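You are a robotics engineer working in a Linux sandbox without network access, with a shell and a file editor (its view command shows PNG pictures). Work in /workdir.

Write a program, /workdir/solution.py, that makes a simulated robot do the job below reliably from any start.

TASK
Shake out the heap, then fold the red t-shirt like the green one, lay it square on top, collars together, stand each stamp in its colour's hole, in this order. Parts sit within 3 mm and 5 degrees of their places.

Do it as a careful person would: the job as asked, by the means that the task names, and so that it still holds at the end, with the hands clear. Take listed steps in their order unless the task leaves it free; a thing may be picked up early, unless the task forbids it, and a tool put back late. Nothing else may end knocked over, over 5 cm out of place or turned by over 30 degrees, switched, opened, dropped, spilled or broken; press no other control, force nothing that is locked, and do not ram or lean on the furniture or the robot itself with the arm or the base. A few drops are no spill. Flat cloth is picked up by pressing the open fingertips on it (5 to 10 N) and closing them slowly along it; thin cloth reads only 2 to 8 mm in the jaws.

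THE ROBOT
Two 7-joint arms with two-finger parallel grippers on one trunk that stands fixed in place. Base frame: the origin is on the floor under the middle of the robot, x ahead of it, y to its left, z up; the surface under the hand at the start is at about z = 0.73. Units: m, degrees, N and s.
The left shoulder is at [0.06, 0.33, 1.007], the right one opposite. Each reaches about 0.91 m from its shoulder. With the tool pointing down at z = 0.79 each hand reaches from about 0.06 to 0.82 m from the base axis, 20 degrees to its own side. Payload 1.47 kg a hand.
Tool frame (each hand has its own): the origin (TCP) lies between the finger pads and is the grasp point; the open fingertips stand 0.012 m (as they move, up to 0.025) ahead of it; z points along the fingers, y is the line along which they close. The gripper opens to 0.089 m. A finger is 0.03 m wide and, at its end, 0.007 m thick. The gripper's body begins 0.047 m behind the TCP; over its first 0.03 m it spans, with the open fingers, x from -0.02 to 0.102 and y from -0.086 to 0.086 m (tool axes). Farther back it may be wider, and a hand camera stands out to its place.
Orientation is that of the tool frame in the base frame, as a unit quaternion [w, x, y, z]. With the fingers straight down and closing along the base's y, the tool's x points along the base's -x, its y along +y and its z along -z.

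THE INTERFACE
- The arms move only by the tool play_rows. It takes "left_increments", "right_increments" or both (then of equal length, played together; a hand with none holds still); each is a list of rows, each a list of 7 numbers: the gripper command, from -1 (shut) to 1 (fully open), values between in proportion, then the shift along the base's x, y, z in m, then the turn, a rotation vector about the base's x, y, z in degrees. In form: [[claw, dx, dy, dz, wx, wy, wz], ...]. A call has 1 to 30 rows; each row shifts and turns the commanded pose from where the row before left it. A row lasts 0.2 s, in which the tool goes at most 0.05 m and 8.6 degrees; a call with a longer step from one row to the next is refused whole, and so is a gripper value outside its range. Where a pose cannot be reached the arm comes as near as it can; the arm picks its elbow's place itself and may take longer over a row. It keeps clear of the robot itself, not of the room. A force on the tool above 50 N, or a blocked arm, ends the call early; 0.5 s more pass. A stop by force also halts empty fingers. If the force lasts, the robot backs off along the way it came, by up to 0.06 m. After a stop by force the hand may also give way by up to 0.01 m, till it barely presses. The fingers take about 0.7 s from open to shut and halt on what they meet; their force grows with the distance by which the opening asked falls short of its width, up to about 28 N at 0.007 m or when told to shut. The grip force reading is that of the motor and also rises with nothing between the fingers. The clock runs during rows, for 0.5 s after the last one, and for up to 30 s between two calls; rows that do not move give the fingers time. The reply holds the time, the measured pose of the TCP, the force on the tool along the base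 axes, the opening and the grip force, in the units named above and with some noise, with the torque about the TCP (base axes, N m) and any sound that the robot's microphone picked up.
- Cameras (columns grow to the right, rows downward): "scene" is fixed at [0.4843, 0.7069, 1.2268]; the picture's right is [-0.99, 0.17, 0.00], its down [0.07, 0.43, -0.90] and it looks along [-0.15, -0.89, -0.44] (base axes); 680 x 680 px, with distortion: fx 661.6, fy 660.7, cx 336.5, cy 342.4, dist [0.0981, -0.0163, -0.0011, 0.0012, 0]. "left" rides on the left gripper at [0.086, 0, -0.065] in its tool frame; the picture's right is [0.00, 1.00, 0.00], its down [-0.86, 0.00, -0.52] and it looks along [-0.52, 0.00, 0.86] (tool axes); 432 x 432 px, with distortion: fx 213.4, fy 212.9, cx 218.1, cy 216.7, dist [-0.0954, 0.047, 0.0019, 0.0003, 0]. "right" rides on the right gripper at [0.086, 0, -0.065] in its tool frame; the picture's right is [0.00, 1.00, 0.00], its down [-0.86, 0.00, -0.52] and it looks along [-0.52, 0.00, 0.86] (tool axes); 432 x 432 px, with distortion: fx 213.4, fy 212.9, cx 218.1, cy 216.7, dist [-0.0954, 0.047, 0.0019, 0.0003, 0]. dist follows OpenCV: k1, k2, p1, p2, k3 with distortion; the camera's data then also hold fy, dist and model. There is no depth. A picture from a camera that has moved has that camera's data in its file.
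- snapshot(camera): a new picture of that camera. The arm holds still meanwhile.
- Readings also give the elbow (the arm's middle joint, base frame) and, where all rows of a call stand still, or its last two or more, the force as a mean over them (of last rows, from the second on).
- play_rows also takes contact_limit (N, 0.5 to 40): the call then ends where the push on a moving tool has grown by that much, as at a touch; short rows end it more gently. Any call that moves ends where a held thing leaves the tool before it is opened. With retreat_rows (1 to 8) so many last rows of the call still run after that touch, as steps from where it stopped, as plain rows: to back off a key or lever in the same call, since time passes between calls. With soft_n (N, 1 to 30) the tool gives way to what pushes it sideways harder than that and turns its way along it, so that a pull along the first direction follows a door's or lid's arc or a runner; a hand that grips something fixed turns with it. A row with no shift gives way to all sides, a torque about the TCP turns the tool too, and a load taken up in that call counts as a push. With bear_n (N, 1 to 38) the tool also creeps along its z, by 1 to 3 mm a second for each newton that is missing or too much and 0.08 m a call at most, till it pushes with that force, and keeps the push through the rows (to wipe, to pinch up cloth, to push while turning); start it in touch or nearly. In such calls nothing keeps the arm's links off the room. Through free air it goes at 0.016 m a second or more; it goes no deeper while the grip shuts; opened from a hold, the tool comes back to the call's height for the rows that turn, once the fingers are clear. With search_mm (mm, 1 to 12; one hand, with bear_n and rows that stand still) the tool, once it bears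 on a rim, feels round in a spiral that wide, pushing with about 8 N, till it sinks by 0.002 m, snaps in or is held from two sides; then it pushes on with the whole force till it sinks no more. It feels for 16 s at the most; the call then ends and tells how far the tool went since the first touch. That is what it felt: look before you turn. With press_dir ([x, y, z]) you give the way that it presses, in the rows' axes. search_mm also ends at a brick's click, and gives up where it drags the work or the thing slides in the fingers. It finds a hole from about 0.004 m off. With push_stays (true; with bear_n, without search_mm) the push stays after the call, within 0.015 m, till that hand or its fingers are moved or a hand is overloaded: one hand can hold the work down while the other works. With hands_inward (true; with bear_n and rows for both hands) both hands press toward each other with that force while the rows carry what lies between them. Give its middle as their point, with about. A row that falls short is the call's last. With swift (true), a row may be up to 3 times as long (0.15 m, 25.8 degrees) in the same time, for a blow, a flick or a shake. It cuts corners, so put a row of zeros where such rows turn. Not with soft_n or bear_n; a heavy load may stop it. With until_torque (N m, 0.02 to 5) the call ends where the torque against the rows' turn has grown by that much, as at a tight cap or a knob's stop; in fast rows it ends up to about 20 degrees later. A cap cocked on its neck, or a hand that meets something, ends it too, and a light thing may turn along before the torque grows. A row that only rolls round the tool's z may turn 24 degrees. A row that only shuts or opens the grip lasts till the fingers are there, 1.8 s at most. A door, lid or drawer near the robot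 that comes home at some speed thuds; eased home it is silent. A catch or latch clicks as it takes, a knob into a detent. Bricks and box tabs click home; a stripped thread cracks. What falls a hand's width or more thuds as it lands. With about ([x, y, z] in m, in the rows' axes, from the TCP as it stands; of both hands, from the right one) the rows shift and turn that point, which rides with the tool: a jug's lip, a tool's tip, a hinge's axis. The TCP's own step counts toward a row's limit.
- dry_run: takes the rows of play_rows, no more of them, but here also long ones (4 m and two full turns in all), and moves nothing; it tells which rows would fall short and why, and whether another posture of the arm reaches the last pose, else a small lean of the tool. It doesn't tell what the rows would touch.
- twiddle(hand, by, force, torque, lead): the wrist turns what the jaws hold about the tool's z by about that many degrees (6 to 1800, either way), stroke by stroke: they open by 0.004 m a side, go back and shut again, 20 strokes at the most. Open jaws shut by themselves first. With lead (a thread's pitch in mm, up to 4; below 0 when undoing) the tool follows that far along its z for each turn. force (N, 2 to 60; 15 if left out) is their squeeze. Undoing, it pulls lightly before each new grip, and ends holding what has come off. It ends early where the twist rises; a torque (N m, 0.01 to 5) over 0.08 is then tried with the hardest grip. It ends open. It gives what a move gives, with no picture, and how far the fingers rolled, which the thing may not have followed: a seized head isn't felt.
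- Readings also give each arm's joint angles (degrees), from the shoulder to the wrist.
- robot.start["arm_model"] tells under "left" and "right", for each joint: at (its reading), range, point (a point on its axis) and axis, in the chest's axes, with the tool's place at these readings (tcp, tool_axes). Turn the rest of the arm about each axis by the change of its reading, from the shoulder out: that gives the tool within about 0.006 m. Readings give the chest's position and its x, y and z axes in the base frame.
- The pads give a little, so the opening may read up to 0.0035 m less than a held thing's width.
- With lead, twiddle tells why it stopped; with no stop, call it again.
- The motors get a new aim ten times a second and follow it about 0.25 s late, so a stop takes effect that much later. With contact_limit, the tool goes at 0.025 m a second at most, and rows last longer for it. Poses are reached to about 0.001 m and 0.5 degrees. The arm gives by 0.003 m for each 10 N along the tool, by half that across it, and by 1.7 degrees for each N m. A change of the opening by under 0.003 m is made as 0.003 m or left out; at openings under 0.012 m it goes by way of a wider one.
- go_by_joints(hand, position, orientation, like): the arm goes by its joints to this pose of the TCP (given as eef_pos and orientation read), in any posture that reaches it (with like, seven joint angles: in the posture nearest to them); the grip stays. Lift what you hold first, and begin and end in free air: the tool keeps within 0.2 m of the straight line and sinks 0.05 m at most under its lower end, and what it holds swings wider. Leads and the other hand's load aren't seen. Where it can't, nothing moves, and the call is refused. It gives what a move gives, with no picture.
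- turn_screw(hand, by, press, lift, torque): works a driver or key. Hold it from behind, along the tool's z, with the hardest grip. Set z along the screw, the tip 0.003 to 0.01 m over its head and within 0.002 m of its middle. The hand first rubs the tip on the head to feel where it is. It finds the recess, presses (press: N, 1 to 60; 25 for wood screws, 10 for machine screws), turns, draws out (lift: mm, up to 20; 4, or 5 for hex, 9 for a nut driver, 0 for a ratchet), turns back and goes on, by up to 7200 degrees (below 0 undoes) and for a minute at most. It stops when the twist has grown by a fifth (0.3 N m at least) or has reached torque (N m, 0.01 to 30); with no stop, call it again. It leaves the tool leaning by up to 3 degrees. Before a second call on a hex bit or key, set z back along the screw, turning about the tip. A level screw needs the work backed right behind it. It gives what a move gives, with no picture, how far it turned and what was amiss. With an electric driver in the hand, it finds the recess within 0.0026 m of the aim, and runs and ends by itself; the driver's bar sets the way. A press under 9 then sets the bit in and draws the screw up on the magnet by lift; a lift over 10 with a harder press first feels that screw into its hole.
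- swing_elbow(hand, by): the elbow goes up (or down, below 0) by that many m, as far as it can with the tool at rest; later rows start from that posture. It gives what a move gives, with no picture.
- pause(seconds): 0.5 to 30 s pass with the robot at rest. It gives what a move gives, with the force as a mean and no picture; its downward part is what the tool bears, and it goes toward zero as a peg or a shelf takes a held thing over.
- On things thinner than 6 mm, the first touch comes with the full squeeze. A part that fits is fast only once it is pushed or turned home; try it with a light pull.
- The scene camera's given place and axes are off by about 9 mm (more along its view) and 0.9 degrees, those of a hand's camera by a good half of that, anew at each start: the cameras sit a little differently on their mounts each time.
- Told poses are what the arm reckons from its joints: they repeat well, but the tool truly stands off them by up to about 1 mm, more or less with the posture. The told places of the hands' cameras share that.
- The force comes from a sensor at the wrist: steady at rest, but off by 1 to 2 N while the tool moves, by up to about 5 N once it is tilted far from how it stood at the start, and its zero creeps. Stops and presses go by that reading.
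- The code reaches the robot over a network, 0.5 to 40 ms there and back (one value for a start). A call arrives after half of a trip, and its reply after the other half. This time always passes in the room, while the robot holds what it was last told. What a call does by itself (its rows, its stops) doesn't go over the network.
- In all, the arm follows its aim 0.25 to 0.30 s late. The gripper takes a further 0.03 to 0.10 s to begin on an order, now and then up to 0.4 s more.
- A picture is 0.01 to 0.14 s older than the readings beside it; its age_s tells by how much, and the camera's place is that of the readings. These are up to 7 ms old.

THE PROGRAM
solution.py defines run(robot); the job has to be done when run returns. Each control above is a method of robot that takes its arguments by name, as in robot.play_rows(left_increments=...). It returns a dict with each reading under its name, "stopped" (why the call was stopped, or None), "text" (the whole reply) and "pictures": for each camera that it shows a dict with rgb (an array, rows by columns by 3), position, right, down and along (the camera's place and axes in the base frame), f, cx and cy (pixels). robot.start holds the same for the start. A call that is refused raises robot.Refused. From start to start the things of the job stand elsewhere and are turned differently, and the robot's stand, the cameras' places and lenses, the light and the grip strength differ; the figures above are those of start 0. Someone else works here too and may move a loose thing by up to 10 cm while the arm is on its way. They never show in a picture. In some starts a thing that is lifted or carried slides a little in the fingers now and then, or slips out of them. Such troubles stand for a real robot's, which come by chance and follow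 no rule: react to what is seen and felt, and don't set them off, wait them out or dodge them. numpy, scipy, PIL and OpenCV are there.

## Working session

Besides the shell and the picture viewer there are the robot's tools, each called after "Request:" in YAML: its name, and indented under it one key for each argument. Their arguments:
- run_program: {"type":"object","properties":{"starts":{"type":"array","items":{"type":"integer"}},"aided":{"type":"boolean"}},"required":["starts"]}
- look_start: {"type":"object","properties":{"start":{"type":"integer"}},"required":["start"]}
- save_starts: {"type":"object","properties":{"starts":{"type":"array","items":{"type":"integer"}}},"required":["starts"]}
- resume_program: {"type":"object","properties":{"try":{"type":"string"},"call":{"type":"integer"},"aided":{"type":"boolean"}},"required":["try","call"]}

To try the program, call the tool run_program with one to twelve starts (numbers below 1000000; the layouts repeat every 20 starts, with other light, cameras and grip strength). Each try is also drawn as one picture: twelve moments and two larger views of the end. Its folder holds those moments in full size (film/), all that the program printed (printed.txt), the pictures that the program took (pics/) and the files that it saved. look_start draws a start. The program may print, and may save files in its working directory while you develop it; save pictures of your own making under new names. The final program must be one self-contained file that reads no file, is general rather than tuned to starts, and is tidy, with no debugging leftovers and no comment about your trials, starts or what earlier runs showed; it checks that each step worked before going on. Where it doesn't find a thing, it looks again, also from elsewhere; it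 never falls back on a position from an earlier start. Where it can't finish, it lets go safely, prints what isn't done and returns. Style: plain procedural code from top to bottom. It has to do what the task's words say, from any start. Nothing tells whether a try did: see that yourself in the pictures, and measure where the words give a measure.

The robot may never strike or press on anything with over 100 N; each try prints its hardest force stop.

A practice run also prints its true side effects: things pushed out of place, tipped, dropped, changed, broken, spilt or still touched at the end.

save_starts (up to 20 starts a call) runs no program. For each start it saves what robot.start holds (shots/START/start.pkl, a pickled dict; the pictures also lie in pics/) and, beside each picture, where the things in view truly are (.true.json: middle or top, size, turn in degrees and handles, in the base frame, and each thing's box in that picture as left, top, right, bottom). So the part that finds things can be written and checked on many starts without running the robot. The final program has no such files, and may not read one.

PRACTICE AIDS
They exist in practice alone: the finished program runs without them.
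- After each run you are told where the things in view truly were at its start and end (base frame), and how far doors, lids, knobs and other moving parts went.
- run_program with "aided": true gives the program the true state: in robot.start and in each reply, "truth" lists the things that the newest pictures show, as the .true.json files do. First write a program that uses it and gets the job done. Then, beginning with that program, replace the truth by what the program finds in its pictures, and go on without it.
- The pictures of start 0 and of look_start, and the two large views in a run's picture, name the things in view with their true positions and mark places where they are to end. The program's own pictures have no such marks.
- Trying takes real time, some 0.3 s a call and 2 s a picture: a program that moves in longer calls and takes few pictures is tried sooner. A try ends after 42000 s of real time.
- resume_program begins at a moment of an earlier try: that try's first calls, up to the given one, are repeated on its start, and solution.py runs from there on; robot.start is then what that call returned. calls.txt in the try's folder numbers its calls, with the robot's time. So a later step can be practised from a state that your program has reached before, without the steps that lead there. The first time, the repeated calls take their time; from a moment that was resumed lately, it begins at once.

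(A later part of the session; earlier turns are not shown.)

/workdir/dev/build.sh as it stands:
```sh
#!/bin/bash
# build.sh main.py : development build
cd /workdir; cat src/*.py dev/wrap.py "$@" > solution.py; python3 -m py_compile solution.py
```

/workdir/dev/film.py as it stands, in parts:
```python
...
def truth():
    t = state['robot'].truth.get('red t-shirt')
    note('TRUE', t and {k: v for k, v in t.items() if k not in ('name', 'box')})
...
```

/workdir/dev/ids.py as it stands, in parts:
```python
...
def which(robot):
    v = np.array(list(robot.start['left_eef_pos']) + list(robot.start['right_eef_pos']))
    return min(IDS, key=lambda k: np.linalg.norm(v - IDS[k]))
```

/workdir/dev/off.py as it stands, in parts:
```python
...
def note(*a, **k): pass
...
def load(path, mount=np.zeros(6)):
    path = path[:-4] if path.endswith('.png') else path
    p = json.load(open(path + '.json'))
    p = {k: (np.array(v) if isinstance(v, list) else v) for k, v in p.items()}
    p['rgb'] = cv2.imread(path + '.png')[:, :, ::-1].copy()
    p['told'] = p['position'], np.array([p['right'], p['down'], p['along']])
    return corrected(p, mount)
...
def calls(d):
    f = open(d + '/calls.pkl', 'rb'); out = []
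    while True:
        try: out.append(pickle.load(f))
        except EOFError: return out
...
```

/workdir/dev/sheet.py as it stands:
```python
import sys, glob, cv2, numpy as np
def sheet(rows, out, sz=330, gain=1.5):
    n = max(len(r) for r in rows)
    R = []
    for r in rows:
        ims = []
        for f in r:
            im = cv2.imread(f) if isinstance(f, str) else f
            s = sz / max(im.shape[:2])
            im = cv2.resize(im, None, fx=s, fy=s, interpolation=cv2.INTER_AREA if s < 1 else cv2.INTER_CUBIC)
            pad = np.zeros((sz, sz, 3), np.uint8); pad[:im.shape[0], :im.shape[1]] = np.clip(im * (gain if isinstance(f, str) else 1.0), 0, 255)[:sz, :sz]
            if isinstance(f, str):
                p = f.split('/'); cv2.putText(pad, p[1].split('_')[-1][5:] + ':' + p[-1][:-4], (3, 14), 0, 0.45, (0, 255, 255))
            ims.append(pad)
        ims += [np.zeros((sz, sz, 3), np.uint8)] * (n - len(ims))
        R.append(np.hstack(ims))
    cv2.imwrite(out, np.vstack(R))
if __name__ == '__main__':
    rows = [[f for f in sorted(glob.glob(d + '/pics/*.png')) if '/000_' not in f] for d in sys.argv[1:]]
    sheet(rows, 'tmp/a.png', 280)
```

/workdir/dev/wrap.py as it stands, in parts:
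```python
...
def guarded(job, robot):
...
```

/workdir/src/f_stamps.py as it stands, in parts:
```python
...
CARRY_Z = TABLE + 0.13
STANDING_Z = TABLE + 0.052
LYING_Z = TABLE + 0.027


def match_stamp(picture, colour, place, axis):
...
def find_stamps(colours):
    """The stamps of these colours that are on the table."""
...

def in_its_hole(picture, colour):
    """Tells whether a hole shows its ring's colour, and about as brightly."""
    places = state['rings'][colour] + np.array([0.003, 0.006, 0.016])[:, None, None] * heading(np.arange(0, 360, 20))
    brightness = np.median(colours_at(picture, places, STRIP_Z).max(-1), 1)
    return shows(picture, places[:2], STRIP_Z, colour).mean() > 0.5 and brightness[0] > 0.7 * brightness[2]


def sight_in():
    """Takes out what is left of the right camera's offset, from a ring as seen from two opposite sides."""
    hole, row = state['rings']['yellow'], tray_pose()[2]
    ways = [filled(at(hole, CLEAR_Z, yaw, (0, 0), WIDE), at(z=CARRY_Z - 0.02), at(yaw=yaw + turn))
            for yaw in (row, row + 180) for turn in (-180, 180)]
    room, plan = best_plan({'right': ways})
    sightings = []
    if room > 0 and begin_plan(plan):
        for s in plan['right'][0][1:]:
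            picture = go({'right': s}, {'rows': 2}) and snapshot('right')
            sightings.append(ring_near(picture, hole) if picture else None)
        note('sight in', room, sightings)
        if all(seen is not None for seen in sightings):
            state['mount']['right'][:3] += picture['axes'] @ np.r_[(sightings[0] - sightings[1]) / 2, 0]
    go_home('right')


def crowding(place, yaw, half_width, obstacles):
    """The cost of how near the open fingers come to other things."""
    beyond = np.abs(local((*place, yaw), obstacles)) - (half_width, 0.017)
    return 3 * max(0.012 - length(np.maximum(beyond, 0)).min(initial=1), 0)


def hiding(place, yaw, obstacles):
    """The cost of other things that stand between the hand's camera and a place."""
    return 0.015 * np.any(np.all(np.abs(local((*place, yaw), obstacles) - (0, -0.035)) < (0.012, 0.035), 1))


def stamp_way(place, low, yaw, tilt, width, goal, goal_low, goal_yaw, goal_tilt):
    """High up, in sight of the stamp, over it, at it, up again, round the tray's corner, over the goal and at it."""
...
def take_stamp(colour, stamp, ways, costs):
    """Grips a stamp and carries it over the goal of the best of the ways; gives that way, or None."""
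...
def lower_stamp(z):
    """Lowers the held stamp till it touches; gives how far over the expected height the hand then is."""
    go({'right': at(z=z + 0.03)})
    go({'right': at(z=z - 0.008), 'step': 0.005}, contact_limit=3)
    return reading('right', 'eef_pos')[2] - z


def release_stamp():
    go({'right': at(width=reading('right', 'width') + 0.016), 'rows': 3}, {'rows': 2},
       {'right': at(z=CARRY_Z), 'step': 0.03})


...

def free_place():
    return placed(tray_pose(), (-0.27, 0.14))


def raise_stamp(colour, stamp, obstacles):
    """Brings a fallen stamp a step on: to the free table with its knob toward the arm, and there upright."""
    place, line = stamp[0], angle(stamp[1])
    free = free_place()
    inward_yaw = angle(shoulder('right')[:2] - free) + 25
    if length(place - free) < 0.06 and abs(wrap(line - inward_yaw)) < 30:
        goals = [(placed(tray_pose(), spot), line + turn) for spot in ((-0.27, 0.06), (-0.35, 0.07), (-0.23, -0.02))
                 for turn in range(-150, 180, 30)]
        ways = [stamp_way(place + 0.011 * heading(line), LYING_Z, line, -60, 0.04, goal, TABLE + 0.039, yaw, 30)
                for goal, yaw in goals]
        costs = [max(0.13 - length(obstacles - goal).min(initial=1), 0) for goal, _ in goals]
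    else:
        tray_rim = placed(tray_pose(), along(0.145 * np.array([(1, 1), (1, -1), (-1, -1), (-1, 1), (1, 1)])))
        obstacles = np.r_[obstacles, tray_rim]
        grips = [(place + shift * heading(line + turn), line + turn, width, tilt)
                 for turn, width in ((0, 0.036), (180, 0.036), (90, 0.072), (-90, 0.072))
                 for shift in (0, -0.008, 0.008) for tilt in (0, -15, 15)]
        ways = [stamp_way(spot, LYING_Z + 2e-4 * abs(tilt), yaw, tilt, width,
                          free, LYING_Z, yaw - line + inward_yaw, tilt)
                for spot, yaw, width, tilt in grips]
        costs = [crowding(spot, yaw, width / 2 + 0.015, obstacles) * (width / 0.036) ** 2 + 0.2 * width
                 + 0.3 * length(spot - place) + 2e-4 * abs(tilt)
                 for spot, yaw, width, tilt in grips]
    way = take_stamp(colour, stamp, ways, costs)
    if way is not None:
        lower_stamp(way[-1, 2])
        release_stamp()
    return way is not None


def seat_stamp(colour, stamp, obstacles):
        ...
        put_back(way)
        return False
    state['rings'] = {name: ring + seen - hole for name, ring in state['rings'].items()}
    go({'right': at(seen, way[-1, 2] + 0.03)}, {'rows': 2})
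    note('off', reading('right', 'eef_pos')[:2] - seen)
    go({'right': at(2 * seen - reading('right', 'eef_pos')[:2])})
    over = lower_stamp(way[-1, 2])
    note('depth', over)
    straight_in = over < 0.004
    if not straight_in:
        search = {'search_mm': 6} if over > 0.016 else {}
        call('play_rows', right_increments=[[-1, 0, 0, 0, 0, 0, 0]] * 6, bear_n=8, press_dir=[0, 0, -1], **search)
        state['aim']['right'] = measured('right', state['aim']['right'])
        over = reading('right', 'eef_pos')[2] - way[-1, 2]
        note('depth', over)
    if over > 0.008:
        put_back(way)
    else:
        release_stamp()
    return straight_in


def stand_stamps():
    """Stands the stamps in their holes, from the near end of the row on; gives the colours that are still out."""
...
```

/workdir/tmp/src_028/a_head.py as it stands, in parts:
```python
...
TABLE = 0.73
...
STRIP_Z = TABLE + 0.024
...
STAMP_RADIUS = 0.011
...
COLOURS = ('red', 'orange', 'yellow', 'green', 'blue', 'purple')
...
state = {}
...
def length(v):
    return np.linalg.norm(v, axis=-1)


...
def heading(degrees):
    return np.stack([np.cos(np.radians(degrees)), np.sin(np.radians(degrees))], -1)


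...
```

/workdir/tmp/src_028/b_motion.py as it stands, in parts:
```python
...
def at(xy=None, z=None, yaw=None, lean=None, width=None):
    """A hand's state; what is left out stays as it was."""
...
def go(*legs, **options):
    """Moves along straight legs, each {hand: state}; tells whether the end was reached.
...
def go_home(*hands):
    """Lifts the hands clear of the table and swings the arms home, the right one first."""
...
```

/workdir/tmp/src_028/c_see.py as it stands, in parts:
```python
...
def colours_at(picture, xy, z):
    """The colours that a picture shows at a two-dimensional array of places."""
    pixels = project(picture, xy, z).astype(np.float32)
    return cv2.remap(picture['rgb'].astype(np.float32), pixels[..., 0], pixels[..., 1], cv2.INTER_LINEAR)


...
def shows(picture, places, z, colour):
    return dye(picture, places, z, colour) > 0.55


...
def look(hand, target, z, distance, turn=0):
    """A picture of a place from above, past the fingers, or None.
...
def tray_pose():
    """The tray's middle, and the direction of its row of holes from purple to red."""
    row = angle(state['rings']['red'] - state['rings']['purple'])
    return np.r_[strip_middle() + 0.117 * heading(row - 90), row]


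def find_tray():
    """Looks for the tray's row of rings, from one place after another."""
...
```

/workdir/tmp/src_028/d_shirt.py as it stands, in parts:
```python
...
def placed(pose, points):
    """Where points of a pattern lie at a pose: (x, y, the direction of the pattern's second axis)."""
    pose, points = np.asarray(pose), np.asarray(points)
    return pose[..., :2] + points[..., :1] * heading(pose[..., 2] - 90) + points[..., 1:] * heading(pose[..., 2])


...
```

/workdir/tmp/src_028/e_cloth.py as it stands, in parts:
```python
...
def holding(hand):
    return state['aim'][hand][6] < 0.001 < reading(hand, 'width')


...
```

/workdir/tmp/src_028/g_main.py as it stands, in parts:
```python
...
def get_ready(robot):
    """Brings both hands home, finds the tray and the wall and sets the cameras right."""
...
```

```bash
cd /workdir && python3 tmp/g6.py 028; for n in 206 207 208 211; do echo == $n; ls runs/028_start$n; grep -c . runs/028_start$n/calls.txt; grep -n "bear" runs/028_start$n/calls.txt | cut -c1-200; done; tail -30 runs/028_start207/calls.txt | cut -c1-200
```

```text
202 llllllchchchchchchl
203 llllllchchchchchchl
204 llllllchchchchchchl
205 llllllchchchchchchl
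206 llllllclllchllchllchchchchl
207 llllllchchchchllchchl
208 llllllchchllchchchchl
209 llllllchchchchchchl
210 llllllchchchchchchl
211 llllllchllchchchchchl
212 llllllchchchchchchl
213 llllllchchchchchchl
== 206
calls.txt
film
film.png
pics
printed.txt
solution.py
1554
== 207
calls.txt
film
film.png
pics
printed.txt
solution.py
385
== 208
calls.txt
film
film.png
pics
printed.txt
solution.py
558
== 211
calls.txt
film
film.png
pics
printed.txt
solution.py
1411
356 630.8 s play_rows
357 630.8 s snapshot
358 632.0 s play_rows
359 632.7 s play_rows
360 633.5 s play_rows
361 635.6 s play_rows
362 638.2 s play_rows
363 639.1 s play_rows
364 641.1 s go_by_joints
365 644.6 s play_rows
366 646.3 s go_by_joints
367 647.6 s play_rows
368 647.6 s snapshot
369 648.4 s play_rows
370 651.2 s play_rows
371 652.1 s play_rows
372 656.3 s play_rows
373 656.3 s snapshot
374 657.5 s play_rows
375 658.2 s play_rows
376 658.9 s play_rows
377 661.1 s play_rows
378 663.7 s play_rows
379 664.6 s play_rows
380 666.6 s go_by_joints
381 667.8 s play_rows
382 669.6 s go_by_joints
383 670.5 s play_rows
384 670.5 s snapshot
385 672.8 s go_by_joints
```

```bash
cd /workdir && ls runs | sed 's/_start.*//' | sort | uniq -c | tr '\n' ';'; echo; grep -h "\* depth" runs/02[0-7]*/log.txt | awk '{print $3}' | sort -n | awk '{a[NR]=$1} END{print NR; for(i=1;i<=NR;i++) printf "%s ", a[i]; print ""}'
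```

```text
      1 003;      5 004;     12 005;      2 006;      6 007;      3 008;     12 009;     12 010;     12 011;     12 012;     12 013;     12 014;     12 015;      1 016;      1 017;      1 018;      1 019;     12 020;     12 021;     12 022;      1 023;      1 024;     12 025;     12 026;      1 027;     12 028;
191
-0.0013 -0.0013 -0.0012 -0.0012 -0.0012 -0.0012 -0.0011 -0.0011 -0.001 -0.001 -0.0009 -0.0009 -0.0008 -0.0008 -0.0008 -0.0008 -0.0007 -0.0007 -0.0007 -0.0007 -0.0007 -0.0007 -0.0007 -0.0007 -0.0007 -0.0006 -0.0006 -0.0006 -0.0006 -0.0006 -0.0006 -0.0006 -0.0005 -0.0005 -0.0005 -0.0005 -0.0005 -0.0005 -0.0004 -0.0004 -0.0004 -0.0004 -0.0004 -0.0004 -0.0004 -0.0004 -0.0003 -0.0003 -0.0003 -0.0003 -0.0003 -0.0003 -0.0003 -0.0003 -0.0003 -0.0003 -0.0003 -0.0003 -0.0003 -0.0002 -0.0002 -0.0002 -0.0002 -0.0002 -0.0002 -0.0002 -0.0002 -0.0002 -0.0002 -0.0002 -0.0002 -0.0002 -0.0002 -0.0002 -0.0002 -0.0002 -0.0002 -0.0002 -0.0002 -0.0002 -0.0001 -0.0001 -0.0001 -0.0001 -0.0001 -0.0001 -0.0001 -0.0001 -0.0001 -0.0001 -0.0001 -0.0001 -0.0001 -0.0001 -0.0001 -0.0001 -0.0001 0.0 0.0 0.0 0.0 0.0 0.0 0.0 0.0 0.0 0.0 0.0 0.0 0.0 0.0 0.0 0.0 0.0 0.0 0.0 0.0001 0.0001 0.0001 0.0001 0.0001 0.0001 0.0001 0.0001 0.0001 0.0001 0.0001 0.0001 0.0001 0.0001 0.0001 0.0001 0.0002 0.0002 0.0002 0.0002 0.0002 0.0002 0.0003 0.0003 0.0003 0.0003 0.0003 0.0003 0.0003 0.0003 0.0003 0.0003 0.0003 0.0004 0.0004 0.0004 0.0004 0.0004 0.0004 0.0004 0.0005 0.0005 0.0005 0.0005 0.0005 0.0006 0.0006 0.0007 0.0007 0.0007 0.0007 0.0007 0.0007 0.0011 0.0013 0.0013 0.0014 0.0014 0.0014 0.0019 0.003 0.0032 0.0076 0.0079 0.0132 0.0138 0.0142 0.0147 0.015 0.0152 0.0156 0.0156 0.0156 0.0176 0.018 
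```

```bash
cd /workdir && python3 - <<'EOF'
import re
p='src/f_stamps.py'; s=open(p).read()
s=s.replace("""LYING_Z = TABLE + 0.027
""","""LYING_Z = TABLE + 0.027
OPEN_SPOTS = ((-0.27, 0.06), (-0.35, 0.07), (-0.23, -0.02))
""",1)
old=s[s.index('def in_its_hole'):s.index('def sight_in')]
new='''def in_its_hole(picture, colour):
    """Tells whether a hole shows its ring's colour, about as brightly, with none of it leaning out over the ring."""
    hole, camera = state['rings'][colour], picture['place']
    places = hole + np.array([0.003, 0.006, 0.016, 0.024])[:, None, None] * heading(np.arange(0, 360, 10))
    brightness = np.median(colours_at(picture, places, STRIP_Z).max(-1), 1)
    coloured = shows(picture, places, STRIP_Z, colour)
    knob = hole + (hole - camera[:2]) * 0.03 / (camera[2] - STRIP_Z - 0.03)
    leaning = np.sum(coloured[3] & (length(places[3] - knob) > 0.016)) > 4
    return coloured[:2].mean() > 0.5 and brightness[0] > 0.7 * brightness[2] and not leaning


'''
s=s.replace(old,new,1)
s=s.replace("""        goals = [(placed(tray_pose(), spot), line + turn) for spot in ((-0.27, 0.06), (-0.35, 0.07), (-0.23, -0.02))
                 for turn in range(-150, 180, 30)]
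""","""        goals = [(spot, line + turn) for spot in placed(tray_pose(), OPEN_SPOTS) for turn in range(-150, 180, 30)]
""",1)
s=s.replace('''def free_place():''','''def set_aside(obstacles):
    """Sets the held stamp down on the open table, where it can only stand straight or fall over."""
    spot = max(placed(tray_pose(), OPEN_SPOTS), key=lambda spot: length(obstacles - spot).min(initial=0.13))
    if go({'right': at(z=CARRY_Z), 'step': 0.015}, {'right': at(spot), 'step': 0.035}) or holding('right'):
        lower_stamp(STANDING_Z)
    release_stamp()


def free_place():''',1)
s=s.replace("""    straight_in = over < 0.004
    if not straight_in:
""","""    straight_in = over < 0.004
    if not straight_in and length(placed(tray_pose(), OPEN_SPOTS) - stamp[0]).min() > 0.03:
        # It may have leant on something, and be held askew.
        set_aside(obstacles)
        return False
    if not straight_in:
""",1)
open(p,'w').write(s)
EOF
diff tmp/src_028/f_stamps.py src/f_stamps.py; sed -n 1,40p src/d_shirt.py; cat dev/off.py
```

```text
11a12
> OPEN_SPOTS = ((-0.27, 0.06), (-0.35, 0.07), (-0.23, -0.02))
71,72c72,74
<     """Tells whether a hole shows its ring's colour, and about as brightly."""
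<     places = state['rings'][colour] + np.array([0.003, 0.006, 0.016])[:, None, None] * heading(np.arange(0, 360, 20))
---
>     """Tells whether a hole shows its ring's colour, about as brightly, with none of it leaning out over the ring."""
>     hole, camera = state['rings'][colour], picture['place']
>     places = hole + np.array([0.003, 0.006, 0.016, 0.024])[:, None, None] * heading(np.arange(0, 360, 10))
74c76,79
<     return shows(picture, places[:2], STRIP_Z, colour).mean() > 0.5 and brightness[0] > 0.7 * brightness[2]
---
>     coloured = shows(picture, places, STRIP_Z, colour)
>     knob = hole + (hole - camera[:2]) * 0.03 / (camera[2] - STRIP_Z - 0.03)
>     leaning = np.sum(coloured[3] & (length(places[3] - knob) > 0.016)) > 4
>     return coloured[:2].mean() > 0.5 and brightness[0] > 0.7 * brightness[2] and not leaning
169a175,182
> def set_aside(obstacles):
>     """Sets the held stamp down on the open table, where it can only stand straight or fall over."""
>     spot = max(placed(tray_pose(), OPEN_SPOTS), key=lambda spot: length(obstacles - spot).min(initial=0.13))
>     if go({'right': at(z=CARRY_Z), 'step': 0.015}, {'right': at(spot), 'step': 0.035}) or holding('right'):
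>         lower_stamp(STANDING_Z)
>     release_stamp()
> 
> 
180,181c193
<         goals = [(placed(tray_pose(), spot), line + turn) for spot in ((-0.27, 0.06), (-0.35, 0.07), (-0.23, -0.02))
<                  for turn in range(-150, 180, 30)]
---
>         goals = [(spot, line + turn) for spot in placed(tray_pose(), OPEN_SPOTS) for turn in range(-150, 180, 30)]
229a242,245
>     if not straight_in and length(placed(tray_pose(), OPEN_SPOTS) - stamp[0]).min() > 0.03:
>         # It may have leant on something, and be held askew.
>         set_aside(obstacles)
>         return False


# ---------------------------------------------------------------- seeing the shirt

# Half of the spread shirt's outline: across from its middle line, and up from its hem.
HEM, ARMPIT, CUFF_LOW, CUFF, SHOULDER, NECK = np.array([(0.16, 0), (0.158, 0.25), (0.189, 0.241), (0.243, 0.327),
                                                        (0.135, 0.396), (0.052, 0.438)])
HALF = np.array([(0, 0), HEM, ARMPIT, CUFF_LOW, CUFF, SHOULDER, NECK, (0.03, 0.427), (0, 0.423)])
OUTLINE = np.r_[HALF, HALF[-2:0:-1] * (-1, 1)]
CORNER = np.array([(0.04, 0), HEM, (0.159, 0.15)])
COLLAR = np.r_[[(0.12, 0.404)], OUTLINE[6:11], [(-0.12, 0.404)]]
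CHEST, THROAT, SLEEVE = np.array([(0, 0.22), HALF[-1], (0.19, 0.361)])
CELL = 0.002


def placed(pose, points):
    """Where points of a pattern lie at a pose: (x, y, the direction of the pattern's second axis)."""
    pose, points = np.asarray(pose), np.asarray(points)
    return pose[..., :2] + points[..., :1] * heading(pose[..., 2] - 90) + points[..., 1:] * heading(pose[..., 2])


def local(pose, places):
    """The reverse of `placed`."""
    pose = np.asarray(pose)
    off = places - pose[..., :2]
    return np.stack([(off * heading(pose[..., 2] - 90)).sum(-1), (off * heading(pose[..., 2])).sum(-1)], -1)


def along(corners, step=0.006):
    """Points along a line through some corners."""
    return np.concatenate([np.linspace(a, b, int(length(b - a) / step) + 2)[:-1] for a, b in zip(corners, corners[1:])])


def rim_of(mask):
    """The contour of a mask's largest patch, or None."""
    closed = cv2.morphologyEx(np.uint8(mask), cv2.MORPH_CLOSE, cv2.getStructuringElement(cv2.MORPH_ELLIPSE, (5, 5)))
    return max(cv2.findContours(closed, cv2.RETR_EXTERNAL, cv2.CHAIN_APPROX_NONE)[0], key=cv2.contourArea, default=None)


def garment(picture, around, z, tint):
"""Offline access to the program's functions and to saved pictures."""
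import sys, glob, json, pickle, os
sys.path.insert(0, '/workdir/dev')
import numpy as np, cv2
np.set_printoptions(precision=4, suppress=True, linewidth=220)
def note(*a, **k): pass
for _f in sorted(glob.glob('/workdir/src/*.py')):
    exec(compile(open(_f).read(), _f, 'exec'))
from sheet import sheet
def load(path, mount=np.zeros(6)):
    path = path[:-4] if path.endswith('.png') else path
    p = json.load(open(path + '.json'))
    p = {k: (np.array(v) if isinstance(v, list) else v) for k, v in p.items()}
    p['rgb'] = cv2.imread(path + '.png')[:, :, ::-1].copy()
    p['told'] = p['position'], np.array([p['right'], p['down'], p['along']])
    return corrected(p, mount)
def bgr(rgb, gain=None):
    gain = gain or 130 / max(np.percentile(rgb.max(-1), 70), 1)
    return np.clip(rgb[..., ::-1] * gain, 0, 255).astype(np.uint8).copy()
def calls(d):
    f = open(d + '/calls.pkl', 'rb'); out = []
    while True:
        try: out.append(pickle.load(f))
        except EOFError: return out
def shots(d):
    """{call number: picture as the program had it (with 'truth')}"""
    cs = calls(d); files = [f for f in sorted(glob.glob(d + '/pics/*.png'), key=lambda f: int(os.path.basename(f).split('_')[0])) if '/000_' not in f]
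    out = {}
    snaps = [(i + 1, c) for i, c in enumerate(cs) if c[0] == 'snapshot']
    for (n, c), f in zip(snaps, files):
        cam = c[1]['camera']; st = c[3]
        p = load(f, st['mount'].get(cam, np.zeros(6))); p['white'] = (st['white'] or {}).get(cam); p['cam'] = cam
        p['truth'] = {t['name']: t for t in c[2].get('truth', [])}; p['rings'] = st['rings']
        out[n] = p
    return out
def use_model(k):
    st = pickle.load(open(f'/workdir/shots/{k % 20}/start.pkl', 'rb'))
    state.update(reply=st, model=st['arm_model'], chest=np.array(st['chest position']), wall=-0.48 - 0.2 * (k % 20 == 13))
    state['aim'] = {h: measured(h, at(yaw=0, width=WIDE)) for h in HANDS}
    return st
def unproject(picture, pixels, z):
    """The places at height z that pixels show."""
    lens = np.array([[picture['f'], 0, picture['cx']], [0, picture['fy'], picture['cy']], [0, 0, 1]])
    flat = cv2.undistortPoints(np.asarray(pixels, float).reshape(-1, 1, 2), lens, np.array(picture['dist'], float))[:, 0]
    rays = np.c_[flat, np.ones(len(flat))] @ picture['axes']
    return picture['place'][:2] + rays[:, :2] * (z - picture['place'][2]) / rays[:, 2:]
```

```bash
cd /workdir && cat > tmp/g7.py <<'EOF'
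import sys; sys.path.insert(0,'/workdir/dev')
import off
from off import *
def old(picture, colour):
    places = state['rings'][colour] + np.array([0.003, 0.006, 0.016])[:, None, None] * heading(np.arange(0, 360, 20))
    brightness = np.median(colours_at(picture, places, STRIP_Z).max(-1), 1)
    return shows(picture, places[:2], STRIP_Z, colour).mean() > 0.5 and brightness[0] > 0.7 * brightness[2]
def stray(picture, colour):
    hole, camera = state['rings'][colour], picture['place']
    places = hole + np.array([0.024])[:, None, None] * heading(np.arange(0, 360, 10))
    knob = hole + (hole - camera[:2]) * 0.03 / (camera[2] - STRIP_Z - 0.03)
    return int(np.sum(shows(picture, places, STRIP_Z, colour)[0] & (length(places[0] - knob) > 0.016)))
def test(name,p,rings):
    state['rings']=dict(rings); state['white']={}
    off.look=lambda *a: p
    q=find_tray()
    if q is None: print(name,'no tray'); return
    print(name, ''.join('1' if old(q,c) else '0' for c in COLOURS), ''.join('1' if in_its_hole(q,c) else '0' for c in COLOURS), [stray(q,c) for c in COLOURS])
for n,(P,rings) in pickle.load(open('/tmp/stamps_028.pkl','rb')).items():
    test(n,P[-1],rings)
for d in sorted(glob.glob('runs/02[0-6]_start*')):
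    if not os.path.exists(d+'/calls.pkl'): continue
    try:
        cs=calls(d)
        c=[c for c in cs if c[0]=='snapshot'][-1]
        f=sorted(glob.glob(d+'/pics/*.png'), key=lambda f:int(os.path.basename(f).split('_')[0]))[-1]
        if c[1]['camera']!='right': continue
        p=load(f,c[3]['mount']['right']); p['white']=c[3]['white']['right']
        test(d,p,c[3]['rings'])
    except Exception as e: print(d,e)
EOF
python3 tmp/g7.py
```

```text
202 111111 111111 [0, 0, 0, 0, 0, 0]
203 111111 111111 [0, 0, 0, 0, 0, 0]
204 111111 111111 [0, 0, 0, 0, 0, 0]
205 111111 111111 [0, 0, 0, 0, 0, 0]
206 111111 111110 [0, 0, 0, 0, 1, 9]
207 111111 111111 [0, 0, 0, 0, 0, 0]
208 111111 111111 [0, 0, 0, 0, 0, 0]
209 111111 111111 [0, 0, 0, 0, 0, 0]
210 111111 111111 [0, 0, 0, 0, 0, 0]
211 111111 111111 [0, 0, 0, 0, 0, 0]
212 111111 111111 [0, 0, 0, 0, 0, 0]
213 111111 111111 [0, 0, 0, 0, 0, 0]
runs/020_start80 list index out of range
runs/020_start81 list index out of range
runs/020_start82 list index out of range
runs/020_start83 list index out of range
runs/020_start84 list index out of range
runs/020_start85 list index out of range
runs/020_start86 list index out of range
runs/020_start87 list index out of range
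runs/020_start88 list index out of range
runs/020_start89 list index out of range
runs/020_start90 list index out of range
runs/020_start91 list index out of range
runs/021_start101 list index out of range
runs/021_start103 list index out of range
runs/021_start105 list index out of range
runs/021_start106 list index out of range
runs/021_start113 list index out of range
runs/021_start92 list index out of range
runs/021_start94 list index out of range
runs/021_start95 list index out of range
runs/021_start96 list index out of range
runs/021_start97 list index out of range
runs/021_start98 list index out of range
runs/021_start99 list index out of range
runs/022_start100 list index out of range
runs/022_start102 list index out of range
runs/022_start104 list index out of range
runs/022_start107 list index out of range
runs/022_start108 list index out of range
runs/022_start109 list index out of range
runs/022_start110 list index out of range
runs/022_start111 list index out of range
runs/022_start112 list index out of range
runs/022_start114 list index out of range
runs/022_start116 list index out of range
runs/022_start133 list index out of range
runs/023_start110 list index out of range
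runs/024_start110 list index out of range
runs/025_start140 list index out of range
runs/025_start141 list index out of range
runs/025_start142 list index out of range
runs/025_start143 list index out of range
runs/025_start144 list index out of range
runs/025_start145 list index out of range
runs/025_start146 list index out of range
runs/025_start147 list index out of range
runs/025_start148 list index out of range
runs/025_start149 list index out of range
runs/025_start150 list index out of range
runs/025_start153 list index out of range
runs/026_start151 list index out of range
runs/026_start152 list index out of range
runs/026_start154 list index out of range
runs/026_start155 list index out of range
runs/026_start156 list index out of range
runs/026_start157 list index out of range
runs/026_start158 list index out of range
runs/026_start159 list index out of range
runs/026_start161 list index out of range
runs/026_start164 list index out of range
runs/026_start165 list index out of range
runs/026_start173 list index out of range
```

```bash
cd /workdir && ls -la runs/026_start151 runs/026_start151/pics | head -30; df -h /workdir /tmp; du -sh runs
```

```text
runs/026_start151:
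total 5960
drwxr-xr-x   2 agent agent    4096 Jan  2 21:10 .
drwxr-xr-x 194 agent agent    4096 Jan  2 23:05 ..
-rw-r--r--   1 agent agent 4776989 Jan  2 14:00 calls.pkl
-rw-r--r--   1 agent agent   43046 Jan  1  1970 calls.txt
-rw-r--r--   1 agent agent  884275 Jan  1  1970 film.png
-rw-r--r--   1 agent agent  302611 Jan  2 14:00 log.txt
-rw-r--r--   1 agent agent      88 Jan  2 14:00 printed.txt
-rw-r--r--   1 agent agent   76453 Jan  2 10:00 solution.py
Filesystem      Size  Used Avail Use% Mounted on
/dev/vda        252G  2.7G   79G   4% /
/dev/vda        252G  2.7G   79G   4% /
870M	runsls: cannot access 'runs/026_start151/pics': No such file or directory
```

```bash
cd /workdir && cat > dev/m_lean.py <<'EOF'
_lower = lower_stamp
def lower_stamp(z):
    if state.get('spoil') and abs(z - STANDING_Z - 0.004) < 1e-6:
        state['count'] = state.get('count', 0) + 1
        if state['count'] in state['spoil']:
            d = state['spoil'][state['count']]
            note('TEST OFFSET', d)
            go({'right': at(state['aim']['right'][:2] + d)})
    return _lower(z)
def stage(colour, gap):
    stamps = find_stamps(COLOURS)
    stamp = stamps.pop(colour)
    circle = STAMP_RADIUS * heading(np.arange(0, 360, 30))
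    obstacles = np.reshape([place + circle for place, axis in stamps.values()], (-1, 2))
    row = tray_pose()[2]
    spots = placed(tray_pose(), [(a, 0.145 + gap - 0.018) for a in np.linspace(-0.1, 0.06, 17)])
    goal = max(spots, key=lambda s: length(obstacles - s).min())
    grips = [(yaw, tilt, end, d) for yaw in range(0, 360, 15) for tilt in (0, -12, 12, -24, 24) for end, d in ((row, 20), (row + 180, -20))]
    ways = [stamp_way(stamp[0], STANDING_Z, yaw, tilt, 0.044, goal, STANDING_Z + 0.001, end, tilt + d) for yaw, tilt, end, d in grips]
    for w in ways:
        w[5] = w[4]; w[6] = w[7]
    costs = [crowding(stamp[0], yaw, 0.036, obstacles) + hiding(stamp[0], yaw, obstacles) + 3e-5 * tilt ** 2 for yaw, tilt, _, _ in grips]
    way = take_stamp(colour, stamp, ways, costs)
    note('STAGED', colour, goal, way is not None)
    if way is not None:
        _lower(way[-1, 2])
        go({'right': at(width=0.045), 'rows': 3}, {'rows': 4})
        release_stamp()
    go_home('right')
    look('right', goal, TABLE, 0.2)
    note('STAGE END', [(k, v) for k, v in state['robot'].truth.items() if colour in k and 'stamp' in k])
    state['grips'] = []
def job(robot):
    lane = which(robot)
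    if get_ready(robot):
        if lane < 8:
            stage(COLOURS[lane % 6], (0.022, 0.026, 0.030, 0.034)[lane % 4])
        else:
            state['spoil'] = {8: {1: (0.003, 0), 4: (0, 0.003), 5: (0, 0.003)}, 9: {2: (-0.004, 0), 6: (0, -0.002)},
                              10: {3: (0.002, 0.002), 4: (0.002, 0.002)}, 11: {6: (-0.002, 0.002), 1: (0, -0.005)}}[lane]
        print('missing', stand_stamps())
def run(robot):
    guarded(job, robot)
EOF
bash dev/build.sh dev/ids.py dev/m_lean.py
```

```text
(no output)
```

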